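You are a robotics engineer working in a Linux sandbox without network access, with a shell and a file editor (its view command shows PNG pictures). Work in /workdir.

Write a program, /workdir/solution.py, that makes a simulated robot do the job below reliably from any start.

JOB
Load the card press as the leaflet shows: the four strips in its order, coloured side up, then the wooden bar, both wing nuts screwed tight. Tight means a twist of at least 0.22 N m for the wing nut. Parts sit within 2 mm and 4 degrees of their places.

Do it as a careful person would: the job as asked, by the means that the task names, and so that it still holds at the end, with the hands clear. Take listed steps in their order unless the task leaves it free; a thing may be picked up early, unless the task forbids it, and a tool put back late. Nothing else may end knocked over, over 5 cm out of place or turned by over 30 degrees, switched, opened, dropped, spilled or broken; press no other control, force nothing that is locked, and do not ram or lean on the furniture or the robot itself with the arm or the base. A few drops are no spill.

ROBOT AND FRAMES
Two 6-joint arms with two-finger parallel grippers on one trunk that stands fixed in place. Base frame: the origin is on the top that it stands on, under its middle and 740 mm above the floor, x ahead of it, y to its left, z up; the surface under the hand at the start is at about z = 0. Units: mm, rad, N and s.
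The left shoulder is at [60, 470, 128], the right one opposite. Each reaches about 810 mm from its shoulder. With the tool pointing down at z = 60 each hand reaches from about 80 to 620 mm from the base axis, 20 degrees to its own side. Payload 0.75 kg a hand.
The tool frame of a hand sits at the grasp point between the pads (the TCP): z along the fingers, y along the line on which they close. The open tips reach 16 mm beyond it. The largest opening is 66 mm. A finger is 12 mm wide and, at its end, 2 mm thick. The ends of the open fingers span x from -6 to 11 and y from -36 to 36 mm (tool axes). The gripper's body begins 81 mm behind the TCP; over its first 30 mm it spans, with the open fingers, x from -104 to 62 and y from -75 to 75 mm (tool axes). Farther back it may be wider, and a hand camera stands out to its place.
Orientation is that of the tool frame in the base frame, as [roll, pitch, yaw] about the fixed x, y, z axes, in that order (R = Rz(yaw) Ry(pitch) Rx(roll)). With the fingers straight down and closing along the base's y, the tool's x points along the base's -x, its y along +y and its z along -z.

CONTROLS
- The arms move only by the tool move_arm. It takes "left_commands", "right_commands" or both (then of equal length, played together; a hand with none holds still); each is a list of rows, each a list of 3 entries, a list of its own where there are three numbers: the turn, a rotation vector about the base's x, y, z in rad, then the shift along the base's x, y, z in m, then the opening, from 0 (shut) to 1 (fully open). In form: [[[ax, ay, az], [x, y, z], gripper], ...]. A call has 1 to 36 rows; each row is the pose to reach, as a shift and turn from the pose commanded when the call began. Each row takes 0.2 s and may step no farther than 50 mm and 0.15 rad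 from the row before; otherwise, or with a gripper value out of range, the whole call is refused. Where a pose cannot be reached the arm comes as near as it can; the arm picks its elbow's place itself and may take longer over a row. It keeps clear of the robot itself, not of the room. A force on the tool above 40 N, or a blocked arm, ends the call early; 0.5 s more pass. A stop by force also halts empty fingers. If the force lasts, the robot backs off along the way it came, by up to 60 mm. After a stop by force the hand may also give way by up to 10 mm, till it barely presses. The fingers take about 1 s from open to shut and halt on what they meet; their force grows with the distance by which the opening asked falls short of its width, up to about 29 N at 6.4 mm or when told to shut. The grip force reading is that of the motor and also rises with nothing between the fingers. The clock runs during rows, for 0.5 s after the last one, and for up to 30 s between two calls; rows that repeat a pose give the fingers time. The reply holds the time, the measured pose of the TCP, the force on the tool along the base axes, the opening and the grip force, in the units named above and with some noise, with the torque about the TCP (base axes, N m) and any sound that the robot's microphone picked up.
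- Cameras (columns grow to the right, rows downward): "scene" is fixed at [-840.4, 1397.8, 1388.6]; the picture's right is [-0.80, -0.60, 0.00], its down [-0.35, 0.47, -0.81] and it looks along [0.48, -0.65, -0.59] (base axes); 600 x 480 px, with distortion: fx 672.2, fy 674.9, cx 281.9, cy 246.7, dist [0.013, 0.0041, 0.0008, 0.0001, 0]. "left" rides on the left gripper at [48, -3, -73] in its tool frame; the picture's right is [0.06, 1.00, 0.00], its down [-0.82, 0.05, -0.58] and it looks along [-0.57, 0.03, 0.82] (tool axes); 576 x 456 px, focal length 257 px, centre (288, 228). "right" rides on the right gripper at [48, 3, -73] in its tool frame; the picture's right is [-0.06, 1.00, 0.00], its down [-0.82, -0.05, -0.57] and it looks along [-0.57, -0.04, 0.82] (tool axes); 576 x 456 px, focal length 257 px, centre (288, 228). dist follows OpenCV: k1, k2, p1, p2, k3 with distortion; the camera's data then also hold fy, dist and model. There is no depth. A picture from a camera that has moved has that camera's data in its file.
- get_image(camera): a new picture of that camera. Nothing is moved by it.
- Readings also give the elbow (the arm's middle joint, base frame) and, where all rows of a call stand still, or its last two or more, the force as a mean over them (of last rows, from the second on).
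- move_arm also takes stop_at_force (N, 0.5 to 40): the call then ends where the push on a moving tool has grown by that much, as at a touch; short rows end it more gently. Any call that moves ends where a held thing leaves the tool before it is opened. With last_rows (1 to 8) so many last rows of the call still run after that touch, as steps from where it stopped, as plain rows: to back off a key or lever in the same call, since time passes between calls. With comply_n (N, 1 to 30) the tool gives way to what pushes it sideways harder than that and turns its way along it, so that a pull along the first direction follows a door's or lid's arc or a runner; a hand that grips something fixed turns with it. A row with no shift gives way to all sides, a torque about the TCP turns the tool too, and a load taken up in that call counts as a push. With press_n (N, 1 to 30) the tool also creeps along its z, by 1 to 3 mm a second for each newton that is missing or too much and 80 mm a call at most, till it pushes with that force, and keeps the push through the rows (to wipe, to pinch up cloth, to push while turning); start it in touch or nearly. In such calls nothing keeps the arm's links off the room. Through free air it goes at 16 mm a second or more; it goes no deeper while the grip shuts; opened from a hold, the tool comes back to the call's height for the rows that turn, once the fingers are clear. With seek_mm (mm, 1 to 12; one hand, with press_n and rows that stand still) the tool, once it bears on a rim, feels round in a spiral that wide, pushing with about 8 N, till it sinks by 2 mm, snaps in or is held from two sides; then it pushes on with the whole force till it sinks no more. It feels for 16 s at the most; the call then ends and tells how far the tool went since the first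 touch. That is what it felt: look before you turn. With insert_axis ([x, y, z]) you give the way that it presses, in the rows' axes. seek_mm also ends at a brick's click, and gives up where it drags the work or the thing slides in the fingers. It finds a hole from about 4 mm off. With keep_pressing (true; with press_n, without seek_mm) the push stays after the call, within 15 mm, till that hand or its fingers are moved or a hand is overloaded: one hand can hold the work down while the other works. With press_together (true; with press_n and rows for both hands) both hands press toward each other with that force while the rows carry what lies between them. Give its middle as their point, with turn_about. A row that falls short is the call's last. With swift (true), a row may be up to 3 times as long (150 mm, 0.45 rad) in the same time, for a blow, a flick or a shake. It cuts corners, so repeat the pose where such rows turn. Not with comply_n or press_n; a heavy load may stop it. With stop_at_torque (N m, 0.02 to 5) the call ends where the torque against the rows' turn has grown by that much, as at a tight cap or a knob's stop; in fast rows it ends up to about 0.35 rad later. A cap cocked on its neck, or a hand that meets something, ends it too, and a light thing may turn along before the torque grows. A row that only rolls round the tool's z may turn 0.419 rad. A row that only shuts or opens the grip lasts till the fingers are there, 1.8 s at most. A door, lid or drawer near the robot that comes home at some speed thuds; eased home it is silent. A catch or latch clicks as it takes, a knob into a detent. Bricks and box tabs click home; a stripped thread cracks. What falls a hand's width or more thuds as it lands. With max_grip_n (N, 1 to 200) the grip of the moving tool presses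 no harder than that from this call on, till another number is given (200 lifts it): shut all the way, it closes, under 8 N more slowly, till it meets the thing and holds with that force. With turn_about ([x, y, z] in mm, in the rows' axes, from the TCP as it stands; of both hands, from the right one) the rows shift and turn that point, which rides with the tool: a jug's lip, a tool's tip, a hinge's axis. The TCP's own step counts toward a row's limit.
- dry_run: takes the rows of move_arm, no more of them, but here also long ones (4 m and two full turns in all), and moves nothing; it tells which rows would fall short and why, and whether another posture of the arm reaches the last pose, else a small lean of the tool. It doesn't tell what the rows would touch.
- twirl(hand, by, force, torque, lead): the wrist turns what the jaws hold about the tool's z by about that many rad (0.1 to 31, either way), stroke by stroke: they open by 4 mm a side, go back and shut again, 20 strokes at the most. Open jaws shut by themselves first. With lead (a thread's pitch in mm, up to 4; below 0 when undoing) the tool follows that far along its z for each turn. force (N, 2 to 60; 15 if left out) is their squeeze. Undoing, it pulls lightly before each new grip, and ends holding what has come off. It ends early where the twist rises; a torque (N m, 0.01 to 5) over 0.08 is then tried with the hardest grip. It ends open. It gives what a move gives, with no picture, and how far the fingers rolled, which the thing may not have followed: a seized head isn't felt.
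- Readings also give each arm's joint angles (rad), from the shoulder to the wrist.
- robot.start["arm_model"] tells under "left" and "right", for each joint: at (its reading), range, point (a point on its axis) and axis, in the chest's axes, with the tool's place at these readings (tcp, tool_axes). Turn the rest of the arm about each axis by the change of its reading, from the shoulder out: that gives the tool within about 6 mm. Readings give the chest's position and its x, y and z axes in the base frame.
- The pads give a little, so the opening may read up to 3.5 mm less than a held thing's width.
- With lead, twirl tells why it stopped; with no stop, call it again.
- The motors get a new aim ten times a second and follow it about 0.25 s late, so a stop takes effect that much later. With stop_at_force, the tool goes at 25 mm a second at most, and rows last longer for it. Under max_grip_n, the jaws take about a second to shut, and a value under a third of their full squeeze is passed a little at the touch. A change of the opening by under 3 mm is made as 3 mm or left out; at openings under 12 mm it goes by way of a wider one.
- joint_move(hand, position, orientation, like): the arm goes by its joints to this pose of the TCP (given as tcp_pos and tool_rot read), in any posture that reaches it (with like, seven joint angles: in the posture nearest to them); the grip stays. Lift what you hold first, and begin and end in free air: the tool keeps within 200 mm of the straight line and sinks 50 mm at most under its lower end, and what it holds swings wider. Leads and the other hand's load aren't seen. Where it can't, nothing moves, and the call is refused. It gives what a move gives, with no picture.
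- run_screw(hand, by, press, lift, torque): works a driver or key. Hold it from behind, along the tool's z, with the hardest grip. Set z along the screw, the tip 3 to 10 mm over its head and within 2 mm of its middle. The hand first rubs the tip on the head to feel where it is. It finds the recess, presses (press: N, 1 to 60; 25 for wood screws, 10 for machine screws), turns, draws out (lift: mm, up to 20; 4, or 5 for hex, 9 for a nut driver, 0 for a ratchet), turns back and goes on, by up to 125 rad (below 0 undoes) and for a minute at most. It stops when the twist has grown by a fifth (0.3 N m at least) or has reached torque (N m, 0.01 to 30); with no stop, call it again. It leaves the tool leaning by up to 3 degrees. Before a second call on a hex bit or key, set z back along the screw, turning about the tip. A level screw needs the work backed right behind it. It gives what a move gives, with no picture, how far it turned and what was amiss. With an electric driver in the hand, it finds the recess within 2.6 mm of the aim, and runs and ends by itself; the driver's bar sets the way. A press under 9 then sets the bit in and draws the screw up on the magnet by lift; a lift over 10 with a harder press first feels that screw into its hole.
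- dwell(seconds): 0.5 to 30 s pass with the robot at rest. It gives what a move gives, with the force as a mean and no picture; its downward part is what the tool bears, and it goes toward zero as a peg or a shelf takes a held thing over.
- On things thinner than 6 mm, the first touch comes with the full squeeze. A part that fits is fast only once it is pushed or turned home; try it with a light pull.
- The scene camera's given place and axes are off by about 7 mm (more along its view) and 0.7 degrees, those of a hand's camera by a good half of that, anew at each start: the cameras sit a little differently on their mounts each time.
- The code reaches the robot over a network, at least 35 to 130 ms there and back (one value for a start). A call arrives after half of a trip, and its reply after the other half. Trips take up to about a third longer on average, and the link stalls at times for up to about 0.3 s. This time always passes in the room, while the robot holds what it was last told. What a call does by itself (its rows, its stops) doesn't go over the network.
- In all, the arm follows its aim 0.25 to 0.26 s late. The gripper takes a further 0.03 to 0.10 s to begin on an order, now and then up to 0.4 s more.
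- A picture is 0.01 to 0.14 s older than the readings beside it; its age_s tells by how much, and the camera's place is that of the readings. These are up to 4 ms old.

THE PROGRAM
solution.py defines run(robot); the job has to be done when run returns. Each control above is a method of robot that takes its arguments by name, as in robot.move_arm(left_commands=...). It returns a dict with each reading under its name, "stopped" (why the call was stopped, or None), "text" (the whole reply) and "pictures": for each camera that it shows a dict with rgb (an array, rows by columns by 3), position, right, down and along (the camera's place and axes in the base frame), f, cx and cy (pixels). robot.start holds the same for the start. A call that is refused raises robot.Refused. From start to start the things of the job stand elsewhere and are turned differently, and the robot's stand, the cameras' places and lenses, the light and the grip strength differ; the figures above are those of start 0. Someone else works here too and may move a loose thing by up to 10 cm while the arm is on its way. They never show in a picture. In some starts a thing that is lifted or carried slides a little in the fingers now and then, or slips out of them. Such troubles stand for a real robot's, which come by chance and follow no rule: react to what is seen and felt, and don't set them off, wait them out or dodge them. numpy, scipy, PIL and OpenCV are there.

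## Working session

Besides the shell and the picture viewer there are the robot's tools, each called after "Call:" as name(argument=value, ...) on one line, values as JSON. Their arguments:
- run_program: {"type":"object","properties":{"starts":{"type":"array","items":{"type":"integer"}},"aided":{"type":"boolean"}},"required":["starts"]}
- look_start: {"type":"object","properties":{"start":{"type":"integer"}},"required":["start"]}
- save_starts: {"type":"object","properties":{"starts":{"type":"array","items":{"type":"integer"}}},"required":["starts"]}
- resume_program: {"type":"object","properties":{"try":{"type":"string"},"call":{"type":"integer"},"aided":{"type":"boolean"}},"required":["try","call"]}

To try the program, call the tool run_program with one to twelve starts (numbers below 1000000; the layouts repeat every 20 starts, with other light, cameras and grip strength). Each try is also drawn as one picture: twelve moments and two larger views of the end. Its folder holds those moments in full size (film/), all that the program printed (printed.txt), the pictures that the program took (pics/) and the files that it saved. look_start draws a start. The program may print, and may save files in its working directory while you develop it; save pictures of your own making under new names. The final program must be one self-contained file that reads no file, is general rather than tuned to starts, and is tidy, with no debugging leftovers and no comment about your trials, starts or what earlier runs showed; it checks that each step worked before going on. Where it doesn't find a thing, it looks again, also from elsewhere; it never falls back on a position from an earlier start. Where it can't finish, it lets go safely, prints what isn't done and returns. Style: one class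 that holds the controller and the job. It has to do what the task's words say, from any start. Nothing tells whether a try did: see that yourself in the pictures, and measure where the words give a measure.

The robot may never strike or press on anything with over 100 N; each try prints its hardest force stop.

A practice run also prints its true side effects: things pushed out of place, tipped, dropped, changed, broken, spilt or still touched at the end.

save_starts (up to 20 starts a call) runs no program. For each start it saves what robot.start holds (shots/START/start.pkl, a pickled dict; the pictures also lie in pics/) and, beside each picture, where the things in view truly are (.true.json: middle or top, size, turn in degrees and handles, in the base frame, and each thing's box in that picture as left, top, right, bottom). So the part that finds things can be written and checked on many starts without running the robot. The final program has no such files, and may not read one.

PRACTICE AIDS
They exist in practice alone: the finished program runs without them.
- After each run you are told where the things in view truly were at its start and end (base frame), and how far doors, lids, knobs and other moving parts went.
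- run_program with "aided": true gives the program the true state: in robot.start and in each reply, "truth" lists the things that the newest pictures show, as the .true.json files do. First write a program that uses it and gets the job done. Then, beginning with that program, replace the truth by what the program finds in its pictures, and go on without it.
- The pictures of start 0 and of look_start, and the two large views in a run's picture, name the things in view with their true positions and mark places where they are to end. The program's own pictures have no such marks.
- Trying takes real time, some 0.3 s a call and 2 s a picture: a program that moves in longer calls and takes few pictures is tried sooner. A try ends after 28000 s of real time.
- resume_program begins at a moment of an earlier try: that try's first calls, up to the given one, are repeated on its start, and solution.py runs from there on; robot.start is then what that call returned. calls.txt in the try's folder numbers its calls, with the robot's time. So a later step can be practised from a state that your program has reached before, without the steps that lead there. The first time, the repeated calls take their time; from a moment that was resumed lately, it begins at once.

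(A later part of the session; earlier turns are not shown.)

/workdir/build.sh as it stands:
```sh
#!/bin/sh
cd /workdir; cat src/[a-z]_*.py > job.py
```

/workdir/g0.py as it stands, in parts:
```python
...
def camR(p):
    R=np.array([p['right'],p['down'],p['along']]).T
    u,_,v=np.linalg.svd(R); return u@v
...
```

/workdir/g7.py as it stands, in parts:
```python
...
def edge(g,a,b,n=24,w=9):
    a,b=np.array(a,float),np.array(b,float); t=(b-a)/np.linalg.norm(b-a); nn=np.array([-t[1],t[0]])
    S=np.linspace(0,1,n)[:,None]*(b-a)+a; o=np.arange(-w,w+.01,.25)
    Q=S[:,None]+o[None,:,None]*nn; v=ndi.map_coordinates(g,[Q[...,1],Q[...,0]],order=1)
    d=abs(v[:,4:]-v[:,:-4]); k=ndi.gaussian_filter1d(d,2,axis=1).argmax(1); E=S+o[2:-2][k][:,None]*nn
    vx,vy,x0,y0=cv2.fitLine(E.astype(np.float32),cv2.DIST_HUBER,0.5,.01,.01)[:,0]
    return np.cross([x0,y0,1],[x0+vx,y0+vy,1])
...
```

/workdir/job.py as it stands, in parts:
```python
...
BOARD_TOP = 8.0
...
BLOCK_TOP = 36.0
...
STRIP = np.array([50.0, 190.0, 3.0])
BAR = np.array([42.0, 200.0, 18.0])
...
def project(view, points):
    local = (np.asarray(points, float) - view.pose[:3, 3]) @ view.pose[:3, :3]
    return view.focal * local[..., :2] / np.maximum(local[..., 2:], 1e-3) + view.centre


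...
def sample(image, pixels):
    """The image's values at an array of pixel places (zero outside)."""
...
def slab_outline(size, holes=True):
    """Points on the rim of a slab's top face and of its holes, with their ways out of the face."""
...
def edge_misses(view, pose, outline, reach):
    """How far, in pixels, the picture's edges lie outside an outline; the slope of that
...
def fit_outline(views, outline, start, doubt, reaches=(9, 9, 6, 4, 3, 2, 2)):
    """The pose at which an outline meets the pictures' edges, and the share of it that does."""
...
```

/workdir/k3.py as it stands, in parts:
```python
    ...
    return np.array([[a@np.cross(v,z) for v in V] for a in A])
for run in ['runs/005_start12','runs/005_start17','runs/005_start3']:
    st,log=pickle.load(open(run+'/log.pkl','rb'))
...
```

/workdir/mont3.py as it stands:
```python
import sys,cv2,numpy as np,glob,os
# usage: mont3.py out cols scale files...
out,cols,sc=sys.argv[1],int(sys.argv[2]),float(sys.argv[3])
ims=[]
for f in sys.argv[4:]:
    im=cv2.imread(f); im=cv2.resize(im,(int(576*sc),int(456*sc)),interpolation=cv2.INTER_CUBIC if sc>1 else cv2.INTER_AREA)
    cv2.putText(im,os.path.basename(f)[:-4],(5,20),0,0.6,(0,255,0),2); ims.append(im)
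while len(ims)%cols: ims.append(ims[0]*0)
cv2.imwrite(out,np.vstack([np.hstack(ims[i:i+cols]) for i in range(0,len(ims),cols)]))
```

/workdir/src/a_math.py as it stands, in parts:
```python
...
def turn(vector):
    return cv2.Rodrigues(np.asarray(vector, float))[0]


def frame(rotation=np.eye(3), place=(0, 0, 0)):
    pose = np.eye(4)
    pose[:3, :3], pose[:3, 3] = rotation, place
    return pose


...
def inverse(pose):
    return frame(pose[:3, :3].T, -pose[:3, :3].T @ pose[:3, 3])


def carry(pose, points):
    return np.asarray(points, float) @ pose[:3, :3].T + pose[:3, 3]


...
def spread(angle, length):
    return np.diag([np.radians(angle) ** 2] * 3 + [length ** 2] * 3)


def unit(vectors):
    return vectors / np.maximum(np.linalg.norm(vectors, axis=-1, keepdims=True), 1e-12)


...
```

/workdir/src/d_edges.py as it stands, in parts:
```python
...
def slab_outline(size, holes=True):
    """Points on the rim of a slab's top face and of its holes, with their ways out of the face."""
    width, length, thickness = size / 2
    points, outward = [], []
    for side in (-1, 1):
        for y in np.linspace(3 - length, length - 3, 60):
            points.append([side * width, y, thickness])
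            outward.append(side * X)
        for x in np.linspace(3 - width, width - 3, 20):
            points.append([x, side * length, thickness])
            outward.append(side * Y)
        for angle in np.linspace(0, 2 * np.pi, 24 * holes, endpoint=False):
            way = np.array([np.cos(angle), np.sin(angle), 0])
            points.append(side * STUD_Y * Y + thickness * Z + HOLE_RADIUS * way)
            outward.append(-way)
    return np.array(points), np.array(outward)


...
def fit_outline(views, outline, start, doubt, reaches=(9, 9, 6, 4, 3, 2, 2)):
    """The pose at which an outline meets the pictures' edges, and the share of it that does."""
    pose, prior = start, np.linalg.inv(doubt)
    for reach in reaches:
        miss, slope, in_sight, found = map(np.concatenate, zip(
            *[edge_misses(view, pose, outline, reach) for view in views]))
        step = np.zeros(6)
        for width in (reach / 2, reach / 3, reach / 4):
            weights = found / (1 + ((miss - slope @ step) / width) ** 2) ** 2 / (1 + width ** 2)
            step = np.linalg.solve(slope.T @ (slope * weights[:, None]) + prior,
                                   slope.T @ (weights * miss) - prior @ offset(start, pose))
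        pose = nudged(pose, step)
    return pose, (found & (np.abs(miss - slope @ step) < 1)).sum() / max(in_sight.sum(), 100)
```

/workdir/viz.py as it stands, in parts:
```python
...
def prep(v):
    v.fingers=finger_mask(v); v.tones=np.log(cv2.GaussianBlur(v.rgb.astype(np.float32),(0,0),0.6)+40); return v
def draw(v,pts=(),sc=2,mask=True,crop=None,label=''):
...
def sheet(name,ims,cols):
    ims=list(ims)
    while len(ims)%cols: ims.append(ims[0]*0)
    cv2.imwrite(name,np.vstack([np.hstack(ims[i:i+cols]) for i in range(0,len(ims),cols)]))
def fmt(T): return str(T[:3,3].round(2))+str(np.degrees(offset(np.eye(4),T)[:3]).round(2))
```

```bash
cd /workdir; cat runs/008_start12/dev.txt; cat runs/008_start12/calls.txt | sed -n '1,3p;60,64p'; python mont3.py v/m.png 3 1 $(ls runs/008_start12/pics/*right.png | tail -6)
```

```text
[62] slab [ 0.92  1.49 89.23][ 0.33 -0.35 -0.48] holes [  0.3 -78.5  87.3   1.6  81.5  88.2] 0.96 F [ 1.6  3.  -0.3]
[66] slab [ 0.71 -0.94 83.06][ 0.04 -0.05  0.  ] holes [  0.7 -80.9  81.5   0.7  79.1  81.6] 0.98 F [1.6 2.2 0. ]
[67] z80 miss [ 0.1 -0.9  1.4] [-0. -0. -0.] F [ 0.3 -1.  -0.1] open 49.7 5.2 
[68] slab [ 0.58 -1.4  81.72][-0.01 -0.13 -0.05] holes [  0.5 -81.4  80.2   0.7  78.6  80.2] 0.98 F [ 0.3 -1.  -0.1]
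[69] z78 miss [-0.1 -1.4  2.4] [-0.1  0.  -0.2] F [-0.7 -1.5  0.5] open 49.7 4.6 
[70] slab [ 0.54 -2.12 80.27][-0.09  0.24 -0.19] holes [  0.3 -82.1  78.9   0.8  77.9  78.6] 0.98 F [-0.7 -1.5  0.5]
[71] z76 miss [ 0.7 -0.   1.7] [ 0.3 -0.1 -0.3] F [1.4 2.6 1.3] open 49.7 4.9 
[72] slab [ 1.08 -0.48 77.72][ 0.25 -0.12 -0.25] holes [  0.7 -80.5  75.9   1.4  79.5  76.6] 0.96 F [1.4 2.6 1.3]
[73] z74 miss [0.4 0.4 1.5] [ 0.3 -0.1 -0.3] F [1.9 2.5 1. ] open 49.7 5.2 
[74] slab [ 0.56  0.07 76.24][ 0.62 -0.2  -0.16] holes [  0.3 -79.9  73.9   0.8  80.1  75.6] 0.99 F [1.9 2.5 1. ]
[75] z72 miss [0.  0.1 1.8] [ 0.2  0.  -0.3] F [0.9 0.5 0.7] open 49.7 5.4 
[76] slab [ 0.24  0.07 74.4 ][ 0.48 -0.06 -0.12] holes [  0.1 -79.9  72.2   0.4  80.1  73.6] 0.96 F [0.9 0.5 0.7]
[77] z70 miss [ 0.2 -0.   0.6] [ 0.1 -0.  -0.3] F [ 0.5  1.2 -0.2] open 49.7 4.9 
[78] slab [ 0.74 -0.54 71.22][ 0.58  0.12 -0.16] holes [  0.5 -80.5  68.9   1.   79.5  70.5] 0.9 F [ 0.5  1.2 -0.2]
[79] z66 miss [0.1 0.3 2. ] [ 0.3 -0.2 -0.3] F [2.1 2.4 0.1] open 49.7 5.1 
[80] slab [ 0.44 -0.29 68.57][ 0.74 -0.15 -0.22] holes [  0.1 -80.3  66.    0.7  79.7  68.1] 0.88 F [2.1 2.4 0.1]
[80] mark 
1 3.2 s move_arm
2 6.2 s move_arm
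3 9.7 s move_arm
60 104.0 s move_arm
61 104.2 s get_image
62 104.3 s get_image
63 107.3 s move_arm
64 110.1 s move_arm
```

View /workdir/v/m.png

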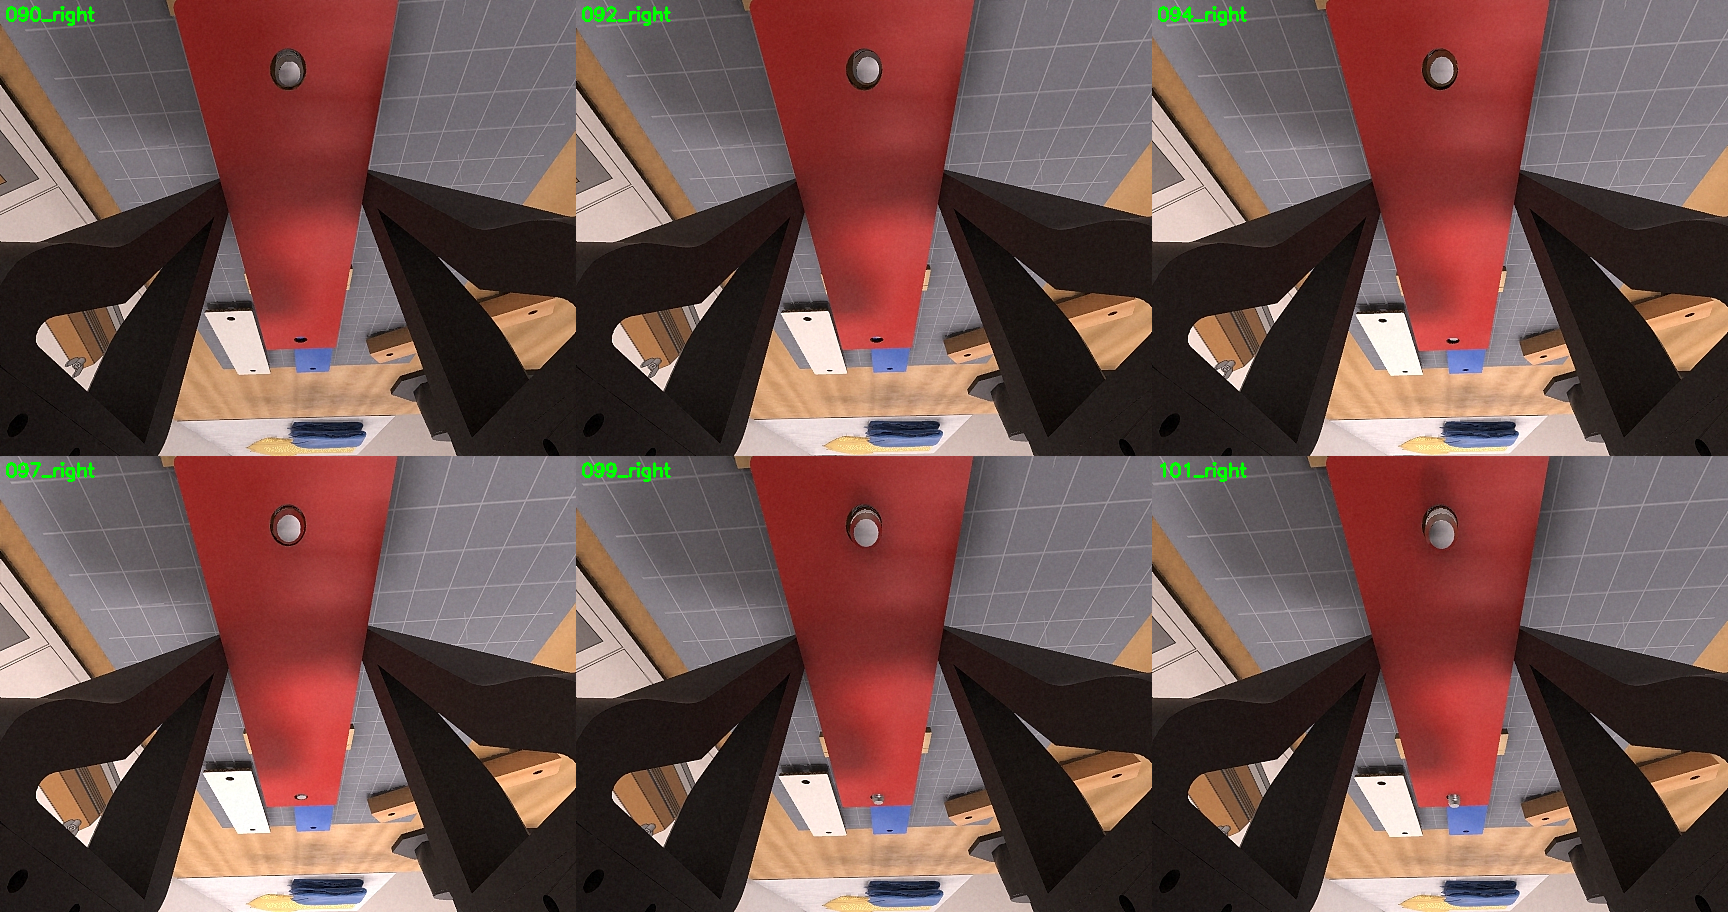

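```bash
cd /workdir; cat > src/e_slab.py <<'EOF'

def plan_view(view, image, height, step):
    """The image as it lies on a level, a row for each x; which of it is in sight; its corner."""
    corner = np.round(view.pose[:3, 3] + [0, 0, height - view.pose[2, 3]]) - [360, 360, 0]
    lattice = np.mgrid[0:720:step, 0:720:step, 0:1].reshape(3, -1).T + corner
    side = int(np.sqrt(len(lattice)))
    pixels = project(view, lattice).reshape(side, side, 2)
    steep = unit(lattice - view.pose[:3, 3])[:, 2].reshape(side, side) < -0.45
    clear = cv2.erode(1 - view.fingers, np.ones((3, 3), np.uint8), borderValue=0)
    return sample(image, pixels), steep & (sample(clear, pixels) > 0), corner


def board_colour(view):
    """The colour of the board in this picture, which stands for the light."""
    spots = np.mgrid[-160:125:10, -340:345:10, 8:9].reshape(3, -1).T
    spots = spots[unit(spots - view.pose[:3, 3])[:, 2] < -0.3]
    pixels = project(view, spots)
    colours = sample(view.rgb, pixels).astype(float)
    grey = (np.ptp(colours, axis=1) < 0.3 * colours.max(1)) & (sample(view.fingers, pixels) == 0)
    return np.percentile(colours[grey], 55, axis=0) if grey.sum() > 20 else np.array([115.0, 118, 128])


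def likeness(colours, ground, name):
    """From 0 to 1: how well colours pass for a named one, given the board's colour."""
    red, green, blue = np.moveaxis((colours + 5.0) / (ground + 5.0), -1, 0)
    level = (red + green + blue) / 3
    reddish, yellowish = (red - green) / level, (green - blue) / level
    hue = np.hypot(reddish, yellowish)
    margins = {
        "red": [(reddish - yellowish - 0.45) / 0.3],
        "blue": [(-reddish - yellowish - 0.45) / 0.3],
        "white": [(level - 1.1) / 0.3, (0.4 - hue) / 0.15],
        "black": [(0.85 - level) / 0.25, (0.5 - hue) / 0.2],
        "wood": [(yellowish - 0.15) / 0.15, (reddish - 0.1) / 0.15, (0.75 - reddish + yellowish) / 0.2],
    }[name]
    return np.clip(np.min(margins, axis=0), 0, 1)


def face_likeness(view, pose, part):
    """How much of a slab's top face shows the part's colour."""
    face = np.mgrid[-15:16:10, -65:66:10, 0:1].reshape(3, -1).T + Z * part.size[2] / 2
    pixels = project(view, carry(pose, face))
    seen = ((pixels > 0) & (pixels < 2 * view.centre)).all(1) & (sample(view.fingers, pixels) == 0)
    if seen.sum() < 10:
        return 0.0
    return likeness(sample(view.rgb, pixels[seen]), board_colour(view), part.colour).mean()


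def slab_guesses(view, part, height, step=2):
    """Level poses at which the part's colour fills its outline and edges run along it."""
    smooth = cv2.medianBlur(view.rgb, 5)
    plan, seen, corner = plan_view(view, smooth, height, step)
    tones = cv2.GaussianBlur(np.log(plan.astype(np.float32) + 40), (0, 0), 0.8)
    seen = cv2.erode(seen.astype(np.uint8), np.ones((5, 5), np.uint8)).astype(np.float32)
    colour = likeness(plan, board_colour(view), part.colour).astype(np.float32) * seen
    gradient = [cv2.Sobel(tones, -1, *order, scale=1 / 8) * seen[..., None] for order in ((0, 1), (1, 0))]
    width, length = np.round(part.size[:2] / step / 2).astype(int)
    middle, guesses = (len(plan) - 1) / 2, []
    for yaw in np.radians(np.arange(0, 180, 3.0)):
        cos, sin = np.cos(yaw), np.sin(yaw)
        across, along = (np.minimum(np.linalg.norm(a * gradient[0] + b * gradient[1], axis=2) / 0.06, 1)
                         for a, b in ((cos, sin), (-sin, cos)))
        spin = cv2.getRotationMatrix2D((middle, middle), -np.degrees(yaw), 1)
        layers = cv2.warpAffine(np.dstack([across - along, colour]).astype(np.float32), spin, plan.shape[:2])
        sides = cv2.blur(layers[..., 0], (2 * length + 1, 1))
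        ends = cv2.blur(-layers[..., 0], (1, 2 * width + 1))
        sides = np.roll(sides, width, 0), np.roll(sides, -width, 0)
        scores = (cv2.blur(layers[..., 1], (2 * length + 1, 2 * width + 1))
                  * (np.minimum(*sides) + 0.5 * sum(sides)
                     + 0.4 * (np.roll(ends, length, 1) + np.roll(ends, -length, 1))))
        for _ in range(2):
            _, score, _, spot = cv2.minMaxLoc(scores)
            cv2.circle(scores, spot, 12, 0, -1)
            column, row = cv2.invertAffineTransform(spin) @ [*spot, 1]
            guesses.append((score, yaw, corner + [row * step, column * step, -part.size[2] / 2]))
    kept = []
    for score, yaw, place in sorted(guesses, key=lambda guess: -guess[0]):
        if score > 0.15 and all(np.linalg.norm(place - other[:3, 3]) > 8 for other in kept):
            kept.append(frame(turn(yaw * Z), place))
    return kept[:5]


def fit_slab(views, part, start, doubt):
    """The part's pose near a guess, and how well the pictures bear it out, from 0 to 1."""
    pose, share = fit_outline(views, slab_outline(part.size), start, doubt)
    return pose, share if face_likeness(views[-1], pose, part) > 0.4 else 0.0


def spot_slab(view, part):
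    """The part's pose, wherever it lies in the picture, or None."""
    best, best_share = None, 0.68
    for height in (BOARD_TOP + 14, BOARD_TOP + 2, BLOCK_TOP + 10):
        for guess in slab_guesses(view, part, max(height, part.size[2] + 5)):
            pose, share = fit_slab([view], part, guess, spread(3, 5))
            bare_press = part.colour == "wood" and np.abs(pose[:2, 3]).max() < 15 and pose[2, 3] < BLOCK_TOP + 5
            if share > best_share and not bare_press:
                best, best_share = pose, share
        if best is not None:
            break
    return best

EOF
./build.sh; cat > mkviews.py <<'EOF'
from viz import *
def old_views(run):
    st,P,out=pickle.load(open(run+'/fit.pkl','rb')); V=[]
    from g0 import camR
    for h,pic,rd,R,p,C,n,fr in out:
        pp=st['pictures'][h]; Tt=frame(Rotation.from_euler('xyz',st[h+'_tool_rot']).as_matrix(),st[h+'_tcp_pos']); M=inverse(Tt)@frame(camR(pp),pp['position'])
        g,Rm,pm=pickle.load(open(f'v/med_{run[-2:]}_{h}.pkl','rb')); M=frame(Rm,pm)
        v=SimpleNamespace(rgb=np.ascontiguousarray(pic['rgb']),focal=256.9,centre=np.array([287.5,227.5]),pose=frame(R,p),opening=rd[h+'_opening'],n=len(V),arm=h)
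        v.tool=v.pose@inverse(M); V.append(prep(v))
    return st,P,V
EOF
python - <<'EOF'
from mkviews import *
import time
parts=[SimpleNamespace(colour=c,size=STRIP,at=a) for c,a in(('red',(-15,-240)),('black',(75,-240)),('blue',(-15,240)),('white',(75,240)))]
for run in ['runs/005_start12','runs/005_start17','runs/005_start3']:
    st,P,V=old_views(run)
    b=[t for t in st['truth'] if t['name']=='press bar'][0]
    for part in parts+[SimpleNamespace(colour='wood',size=BAR,at=(b['centre']-P)[:2])]:
        s='';t=time.time();k=0
        for v in V[::2]:
            O=slab_outline(part.size); T=frame(turn(np.radians(b['yaw']+90)*Z) if part.colour=='wood' else np.eye(3),[*part.at,18])
            vis=edge_misses(v,T,O,2)[2].mean()
            if vis<0.3: continue
            T2=spot_slab(v,part); k+=1
            s+=' %d:%.1f/'%(v.n,vis)+('--' if T2 is None else '%.1f'%np.linalg.norm(T2[:2,3]-part.at))
        print(run[-2:],part.colour,s,'t %.2f'%((time.time()-t)/max(k,1)))
EOF
```

```text
12 red  4:1.0/-- 16:1.0/5.0 18:1.0/57.5 20:1.0/-- 26:1.0/0.1 34:0.6/0.5 36:0.5/0.2 40:0.9/0.8 42:0.4/0.9 44:0.6/0.4 46:1.0/0.8 50:0.9/0.7 52:1.0/1.1 54:0.9/0.8 56:0.5/0.6 58:1.0/0.6 60:0.6/1.0 64:1.0/1.2 66:0.3/-- t 1.61
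12 black  2:0.6/2.9 4:1.0/66.8 14:0.4/71.2 16:1.0/4.6 18:0.3/361.8 26:1.0/4.0 28:0.3/-- 34:0.4/10.3 36:0.4/158.1 40:0.5/140.1 44:0.5/2.7 46:0.8/1.6 48:0.5/9.3 50:1.0/3.5 52:0.9/8.0 54:0.5/3.0 56:0.4/6.4 58:0.7/2.0 64:1.0/-- t 1.60
12 blue  0:1.0/0.7 2:0.5/0.1 4:0.4/0.2 6:1.0/1.0 8:0.8/2.0 10:0.8/0.1 12:1.0/0.9 14:0.6/0.2 16:0.4/-- 18:0.4/0.3 20:0.6/0.2 22:0.5/0.4 24:0.6/0.4 36:1.0/-- 38:0.5/0.2 42:0.5/0.2 56:1.0/25.7 t 1.51
12 white  0:0.4/-- 2:0.5/1.4 6:0.6/2.6 8:1.0/3.2 10:0.8/1.4 12:0.7/1.2 14:0.8/0.4 16:0.4/0.3 18:0.3/-- 20:0.5/1.1 22:0.6/1.0 24:0.6/3.1 28:0.4/1.1 32:0.4/1.0 34:1.0/4.4 42:1.0/1.2 56:1.0/49.4 t 1.52
12 wood  0:0.3/268.3 6:0.7/3.8 8:0.6/-- 10:0.6/0.8 12:0.6/1.7 18:0.6/-- 20:0.6/0.2 22:0.5/262.6 30:0.5/3.0 32:0.5/3.2 36:1.0/-- 38:0.6/1.5 56:0.4/-- t 2.32
17 red  4:1.0/-- 14:1.0/0.6 16:1.0/1.1 34:0.5/19.9 36:0.4/0.2 38:0.8/0.4 40:0.7/0.6 42:0.6/9.7 46:0.5/0.4 48:0.9/0.9 50:0.6/1.1 52:0.5/0.3 54:0.6/0.6 56:0.9/1.3 60:0.6/1.9 64:0.5/0.6 t 0.97
17 black  2:0.6/7.7 4:1.0/63.0 14:0.6/8.6 16:1.0/1.3 18:0.4/12.9 28:0.3/162.6 34:0.5/1.1 36:0.3/-- 38:0.4/140.7 40:0.4/-- 42:1.0/0.1 46:0.4/6.7 48:0.7/-- 50:0.3/-- 52:0.3/-- 56:0.3/141.7 64:0.5/-- t 1.47
17 blue  0:1.0/0.9 2:0.5/0.6 4:0.4/0.2 6:1.0/1.5 8:0.7/0.7 10:0.8/0.3 12:1.0/0.4 16:0.4/-- 18:0.5/1.0 20:0.6/0.1 22:0.6/1.2 24:0.9/0.3 26:0.9/0.4 34:0.3/-- 36:1.0/-- 44:0.4/-- 46:1.0/21.3 52:0.3/-- 54:0.3/-- 58:1.0/-- t 1.35
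17 white  0:0.5/1.8 2:0.5/1.5 6:0.6/2.0 8:1.0/2.8 10:0.8/1.5 12:0.7/1.4 16:0.3/-- 20:1.0/0.8 22:1.0/3.6 24:0.5/1.4 26:0.5/1.5 28:0.4/2.8 32:0.4/0.4 34:1.0/2.3 40:0.9/-- 46:1.0/-- 50:0.3/-- 54:1.0/5.4 58:1.0/-- t 1.19
17 wood  4:0.4/241.8 8:0.9/4.3 10:0.5/-- 12:0.5/-- 18:0.3/224.2 20:0.4/242.1 22:0.6/0.3 24:0.8/0.1 26:0.4/389.8 30:0.5/0.3 32:0.4/40.9 36:1.0/31.9 44:1.0/3.9 46:0.4/-- 52:1.0/-- 58:0.4/-- t 1.66
t3 red  4:1.0/-- 16:1.0/5.6 18:1.0/-- 20:0.9/-- 26:1.0/1.0 34:0.5/0.8 36:0.4/0.5 40:0.9/1.1 42:0.3/-- 44:0.5/1.6 46:1.0/1.0 50:1.0/1.4 52:1.0/0.6 54:0.9/1.9 56:0.5/0.7 58:1.0/1.1 60:0.6/-- 64:0.9/1.4 t 1.12
t3 black  2:0.7/8.1 4:1.0/68.1 14:0.6/484.7 16:1.0/5.8 26:1.0/2.8 34:0.5/1.8 36:0.4/163.7 40:0.5/140.6 44:0.5/3.1 46:0.8/1.6 48:0.5/250.0 50:1.0/3.0 52:0.9/7.9 54:0.6/7.8 56:0.4/3.2 58:0.7/2.1 64:0.9/-- t 1.09
t3 blue  0:1.0/0.9 2:0.5/0.8 4:0.4/0.1 6:1.0/1.0 8:0.6/2.9 10:0.8/0.2 12:1.0/1.0 14:0.6/0.3 16:0.4/0.3 18:0.4/0.4 20:0.6/0.2 22:0.6/0.2 24:0.6/0.7 36:1.0/-- 38:0.8/1.2 42:0.5/0.3 56:1.0/17.6 t 0.86
t3 white  0:0.5/-- 2:0.5/2.1 4:0.3/-- 6:0.7/2.6 8:1.0/3.8 10:0.9/1.9 12:0.7/1.8 14:0.9/1.1 16:0.4/1.6 18:0.4/-- 20:0.5/0.6 22:0.7/2.2 24:0.7/1.2 28:0.6/0.9 32:0.4/12.3 34:0.9/3.9 42:1.0/3.3 56:1.0/-- t 1.12
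t3 wood  0:0.4/271.1 6:1.0/0.4 8:0.6/5.7 10:0.9/0.9 12:0.9/0.4 18:0.6/0.7 20:1.0/1.0 22:0.9/0.7 24:0.6/0.9 30:0.5/16.6 32:0.3/17.5 36:1.0/-- 38:1.0/0.8 56:0.4/297.9 t 1.01
```

```bash
cd /workdir; python - <<'EOF'
from mkviews import *
part=SimpleNamespace(colour='black',size=STRIP); bar=SimpleNamespace(colour='wood',size=BAR)
ims=[]
for run,ks,kb in (('runs/005_start12',(46,52,40),(8,18)),('runs/005_start17',(48,46),(10,32)),('runs/005_start3',(52,54),(30,))):
    st,P,V=old_views(run)
    b=[t for t in st['truth'] if t['name']=='press bar'][0]
    for p,kk,T in ((part,ks,frame(place=[75,-240,19.5])),(bar,kb,frame(turn(np.radians(b['yaw']+90)*Z),b['centre']-P))):
      for k in kk:
        v=V[k]; O=slab_outline(p.size); T2=spot_slab(v,p); T3,sh=fit_slab([v],p,T,spread(3,5))
        c=project(v,T[:3,3]); c=np.clip(c,[140,100],[436,356])
        print(k,None if T2 is None else fmt(T2),fmt(T3),sh,face_likeness(v,T,p))
        ims.append(draw(v,[carry(T3,O[0])]+([] if T2 is None else [carry(T2,O[0])]),2,False,(c[0]-140,c[1]-100,280,200)))
sheet('v/m.png',ims,3)
EOF
```

```text
46 [  73.48 -240.49   19.39][ 0.66 -2.16  0.63] [  73.6  -240.33   19.31][ 0.44 -2.23  0.38] 0.8395061728395061 1.0
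52 [  69.85 -233.9    24.56][ 1.26 -3.43  0.99] [  70.49 -236.13   23.27][ 0.8  -4.72  0.57] 0.7422680412371134 1.0
40 [ -65.05 -243.01   18.12][ 1.19 -1.27  0.43] [  73.02 -239.5    20.56][ 0.54 -0.07  0.06] 0.0 0.0
8 None [-181.18  212.57   15.63][ -3.73  -2.58 118.73] 0.9166666666666666 1.0
18 None [-180.83  212.21   15.73][ -3.23  -2.97 118.49] 0.9166666666666666 1.0
48 None [  74.61 -239.77   19.87][0.27 0.41 0.34] 0.8666666666666667 1.0
46 [  81.73 -239.8    11.97][ -4.23   0.01 179.51] [  74.29 -240.17   19.55][ 0.01 -0.97 -0.1 ] 0.69 1.0
10 None [-199.46  155.35   17.98][  0.91  -2.46 -90.5 ] 0.92 0.809938635595828
32 [-158.11  155.86   15.86][-0.49 -3.87 90.04] [-199.56  154.98   15.36][  2.95  -1.49 -89.95] 0.91 0.667068127491074
52 [  69.72 -234.17   23.64][ 1.39 -4.25  0.95] [  74.07 -239.79   19.73][ 0.52 -0.71  0.34] 0.7872340425531915 1.0
54 [  68.93 -235.16   22.55][ 0.18 -1.21  0.43] [  72.56 -239.92   19.66][ 0.54 -1.99  0.9 ] 1.0 0.9991626089750767
30 [-151.94  221.65   15.67][ 0.67 -1.64 70.53] [-167.35  225.42   17.59][   0.93    0.02 -109.52] 0.8899082568807339 0.949863468579752
```

View /workdir/v/m.png

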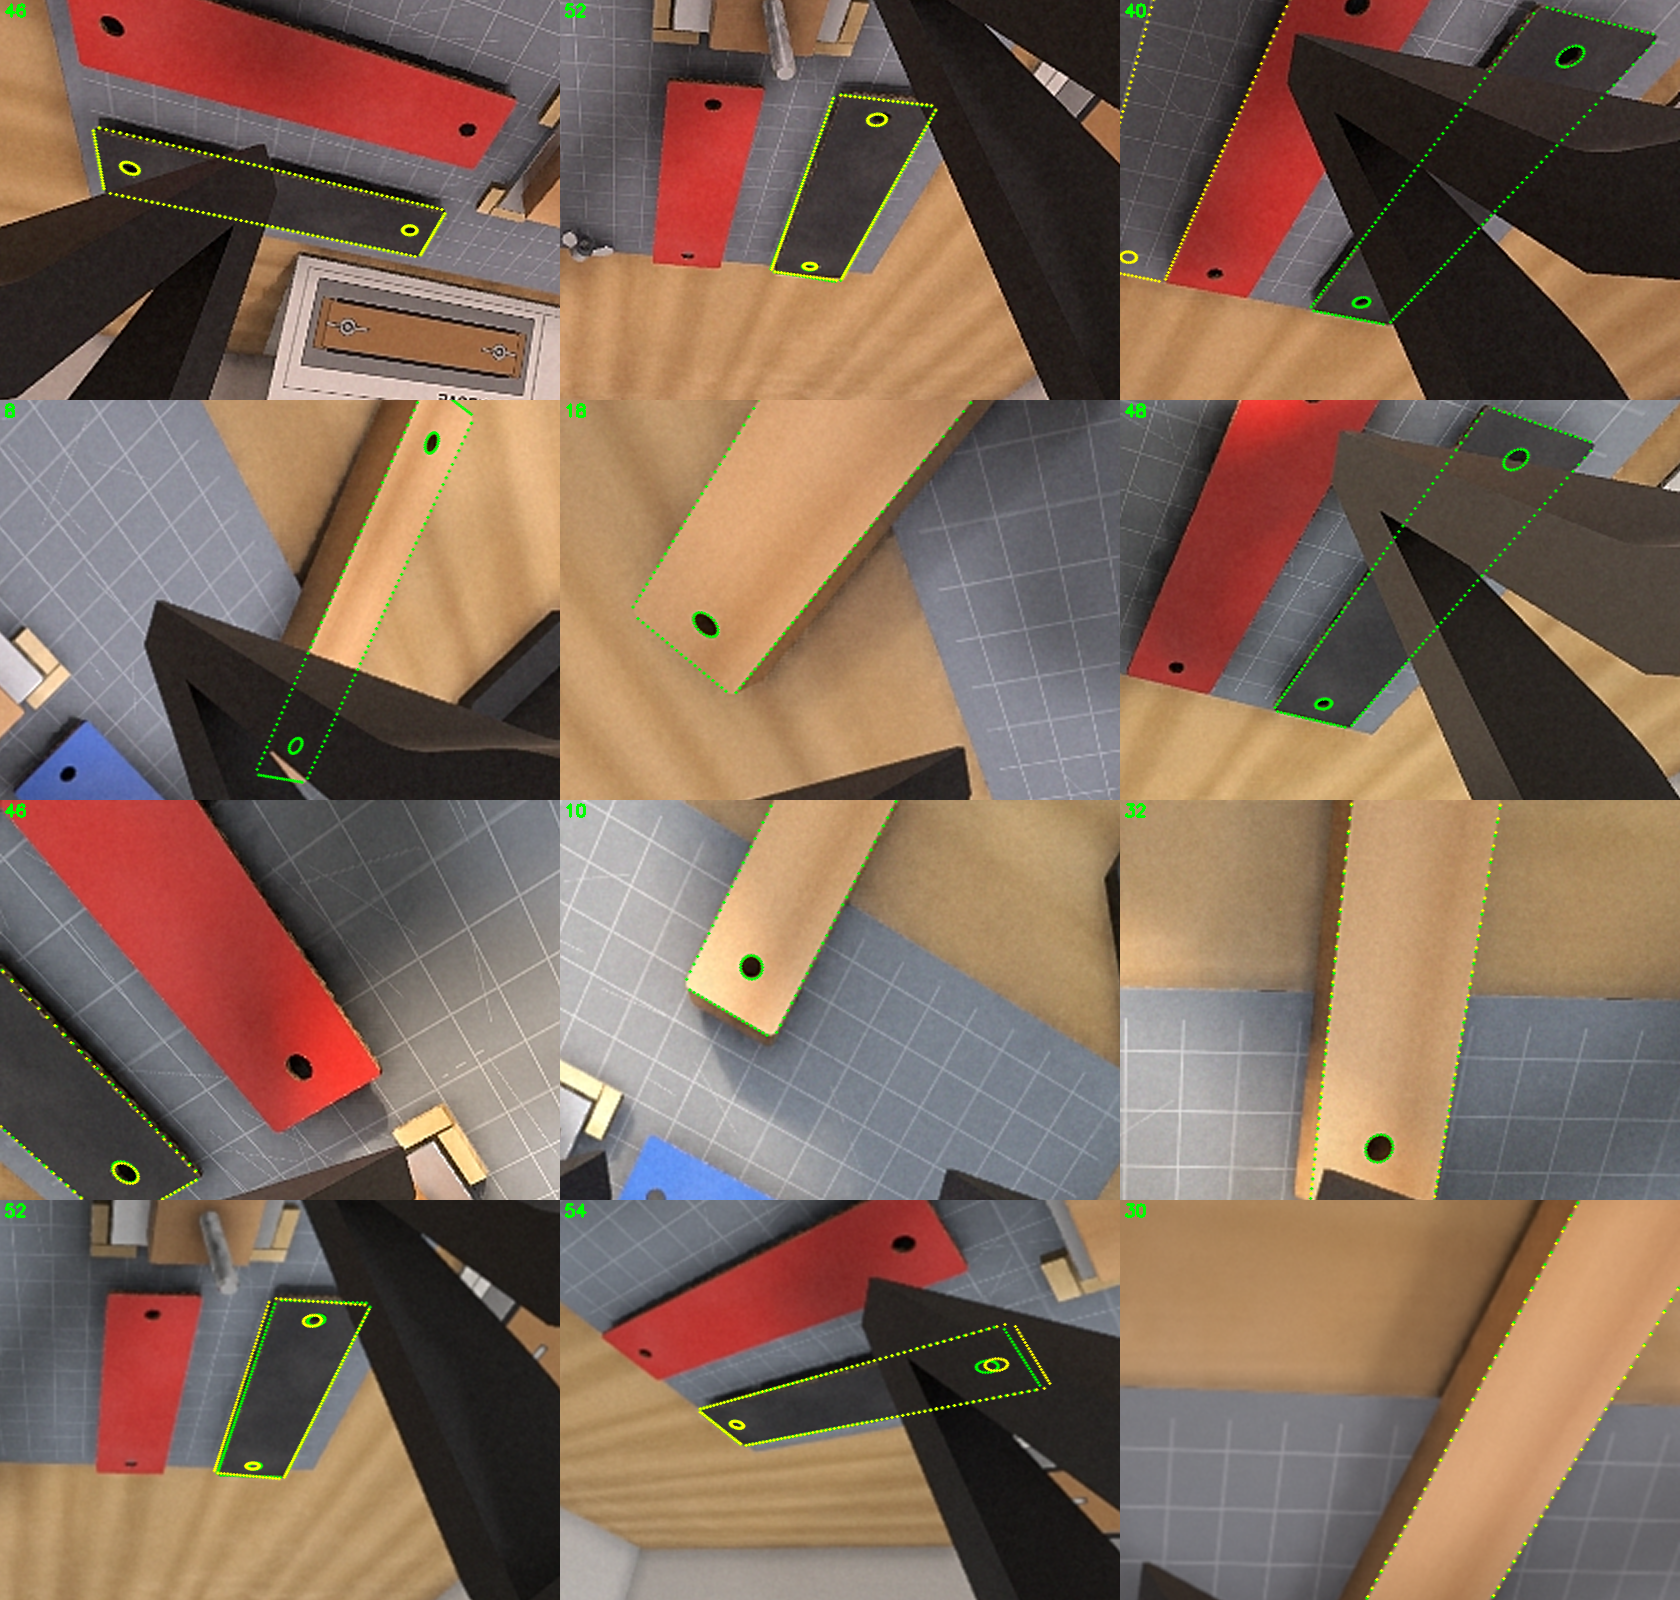

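```bash
cd /workdir; python - <<'EOF'
from viz import *
V=[prep(v) for v in pickle.load(open('runs/007_start12/views.pkl','rb'))][:16]
for size in ([46,214,20],[46,215,20],[46,216,20],[45,214,20],[46,214,18]):
    O=slab_outline(np.array(size,float),False)
    T,sh=fit_outline(V,O,frame(place=[0,0,36-size[2]/2]),spread(0.5,1),(3,2,2,2))
    m=[[],[]]
    for v in V:
        miss,sl,ins,f=edge_misses(v,T,O,2); mm=miss/np.abs((sl[:,3:]*O[1]).sum(1))
        for k in(0,1): m[k]+=list(mm[f&(abs(O[1][:,k])>.5)])
    print(size,fmt(T),round(sh,2),np.median(m[0]).round(2),np.median(m[1]).round(2))
EOF
python - <<'EOF'
s=open('/workdir/src/d_edges.py').read()
s=s.replace('''    """The pose at which an outline meets the pictures' edges, and the share of it that does."""''','''    """The pose at which an outline meets the pictures' edges; and for each picture and
    point, whether it is in sight and whether it lies on an edge."""''')
s=s.replace("    return pose, (found & (np.abs(miss - slope @ step) < 1)).sum() / max(in_sight.sum(), 100)\n","    met = found & (np.abs(miss - slope @ step) < 1)\n    return pose, in_sight.reshape(len(views), -1), met.reshape(len(views), -1)\n")
s=s.replace('''            outward.append(side * Y)
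        for angle''','''            outward.append(side * Y)
    for side in (-1, 1):
        for angle''')
open('/workdir/src/d_edges.py','w').write(s)
s=open('/workdir/src/e_slab.py').read()
a=s.index('def fit_slab'); 
s=s[:a]+'''def fit_slab(views, part, start, doubt, open_holes=True):
    """The part's pose near a guess, and how well the last picture bears it out, from 0 to 1."""
    pose, in_sight, met = fit_outline(views, slab_outline(part.size, open_holes), start, doubt)
    hole_seen = not open_holes or met[-1, -48:].reshape(2, 24).sum(1).max() >= 12
    if not hole_seen or face_likeness(views[-1], pose, part) < 0.4:
        return pose, 0.0
    return pose, met[-1].sum() / max(in_sight[-1].sum(), 110)


def spot_slab(view, part):
    """The part's pose, wherever it lies in the picture, or None."""
    best, best_share = None, 0.65
    for height in (BOARD_TOP + 14, BOARD_TOP + 2, BLOCK_TOP + 10):
        for guess in slab_guesses(view, part, max(height, part.size[2] + 5)):
            pose, share = fit_slab([view], part, guess, spread(3, 5))
            bare_press = np.abs(pose[:2, 3]).max() < 25 and pose[2, 3] < BLOCK_TOP
            if share > best_share and not bare_press:
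                best, best_share = pose, share
        if best is not None:
            break
    return best

'''
s=s.replace("return kept[:5]","return kept[:8]")
open('/workdir/src/e_slab.py','w').write(s)
EOF
```

```text
[46, 214, 20] [ 0.02 -0.76 24.87][-0.35  0.48 -0.09] 0.88 -0.03 0.72
[46, 215, 20] [-0.    0.32 24.96][0.07 0.5  0.01] 0.95 -0.04 0.29
[46, 216, 20] [-0.19  0.16 25.55][-0.03  0.74 -0.02] 0.99 -0.1 0.03
[45, 214, 20] [-0.27 -0.8  26.36][ 0.28 -0.78  0.06] 0.88 0.12 0.19
[46, 214, 18] [ 0.03 -0.75 25.86][-0.35  0.48 -0.09] 0.88 -0.03 0.72
```

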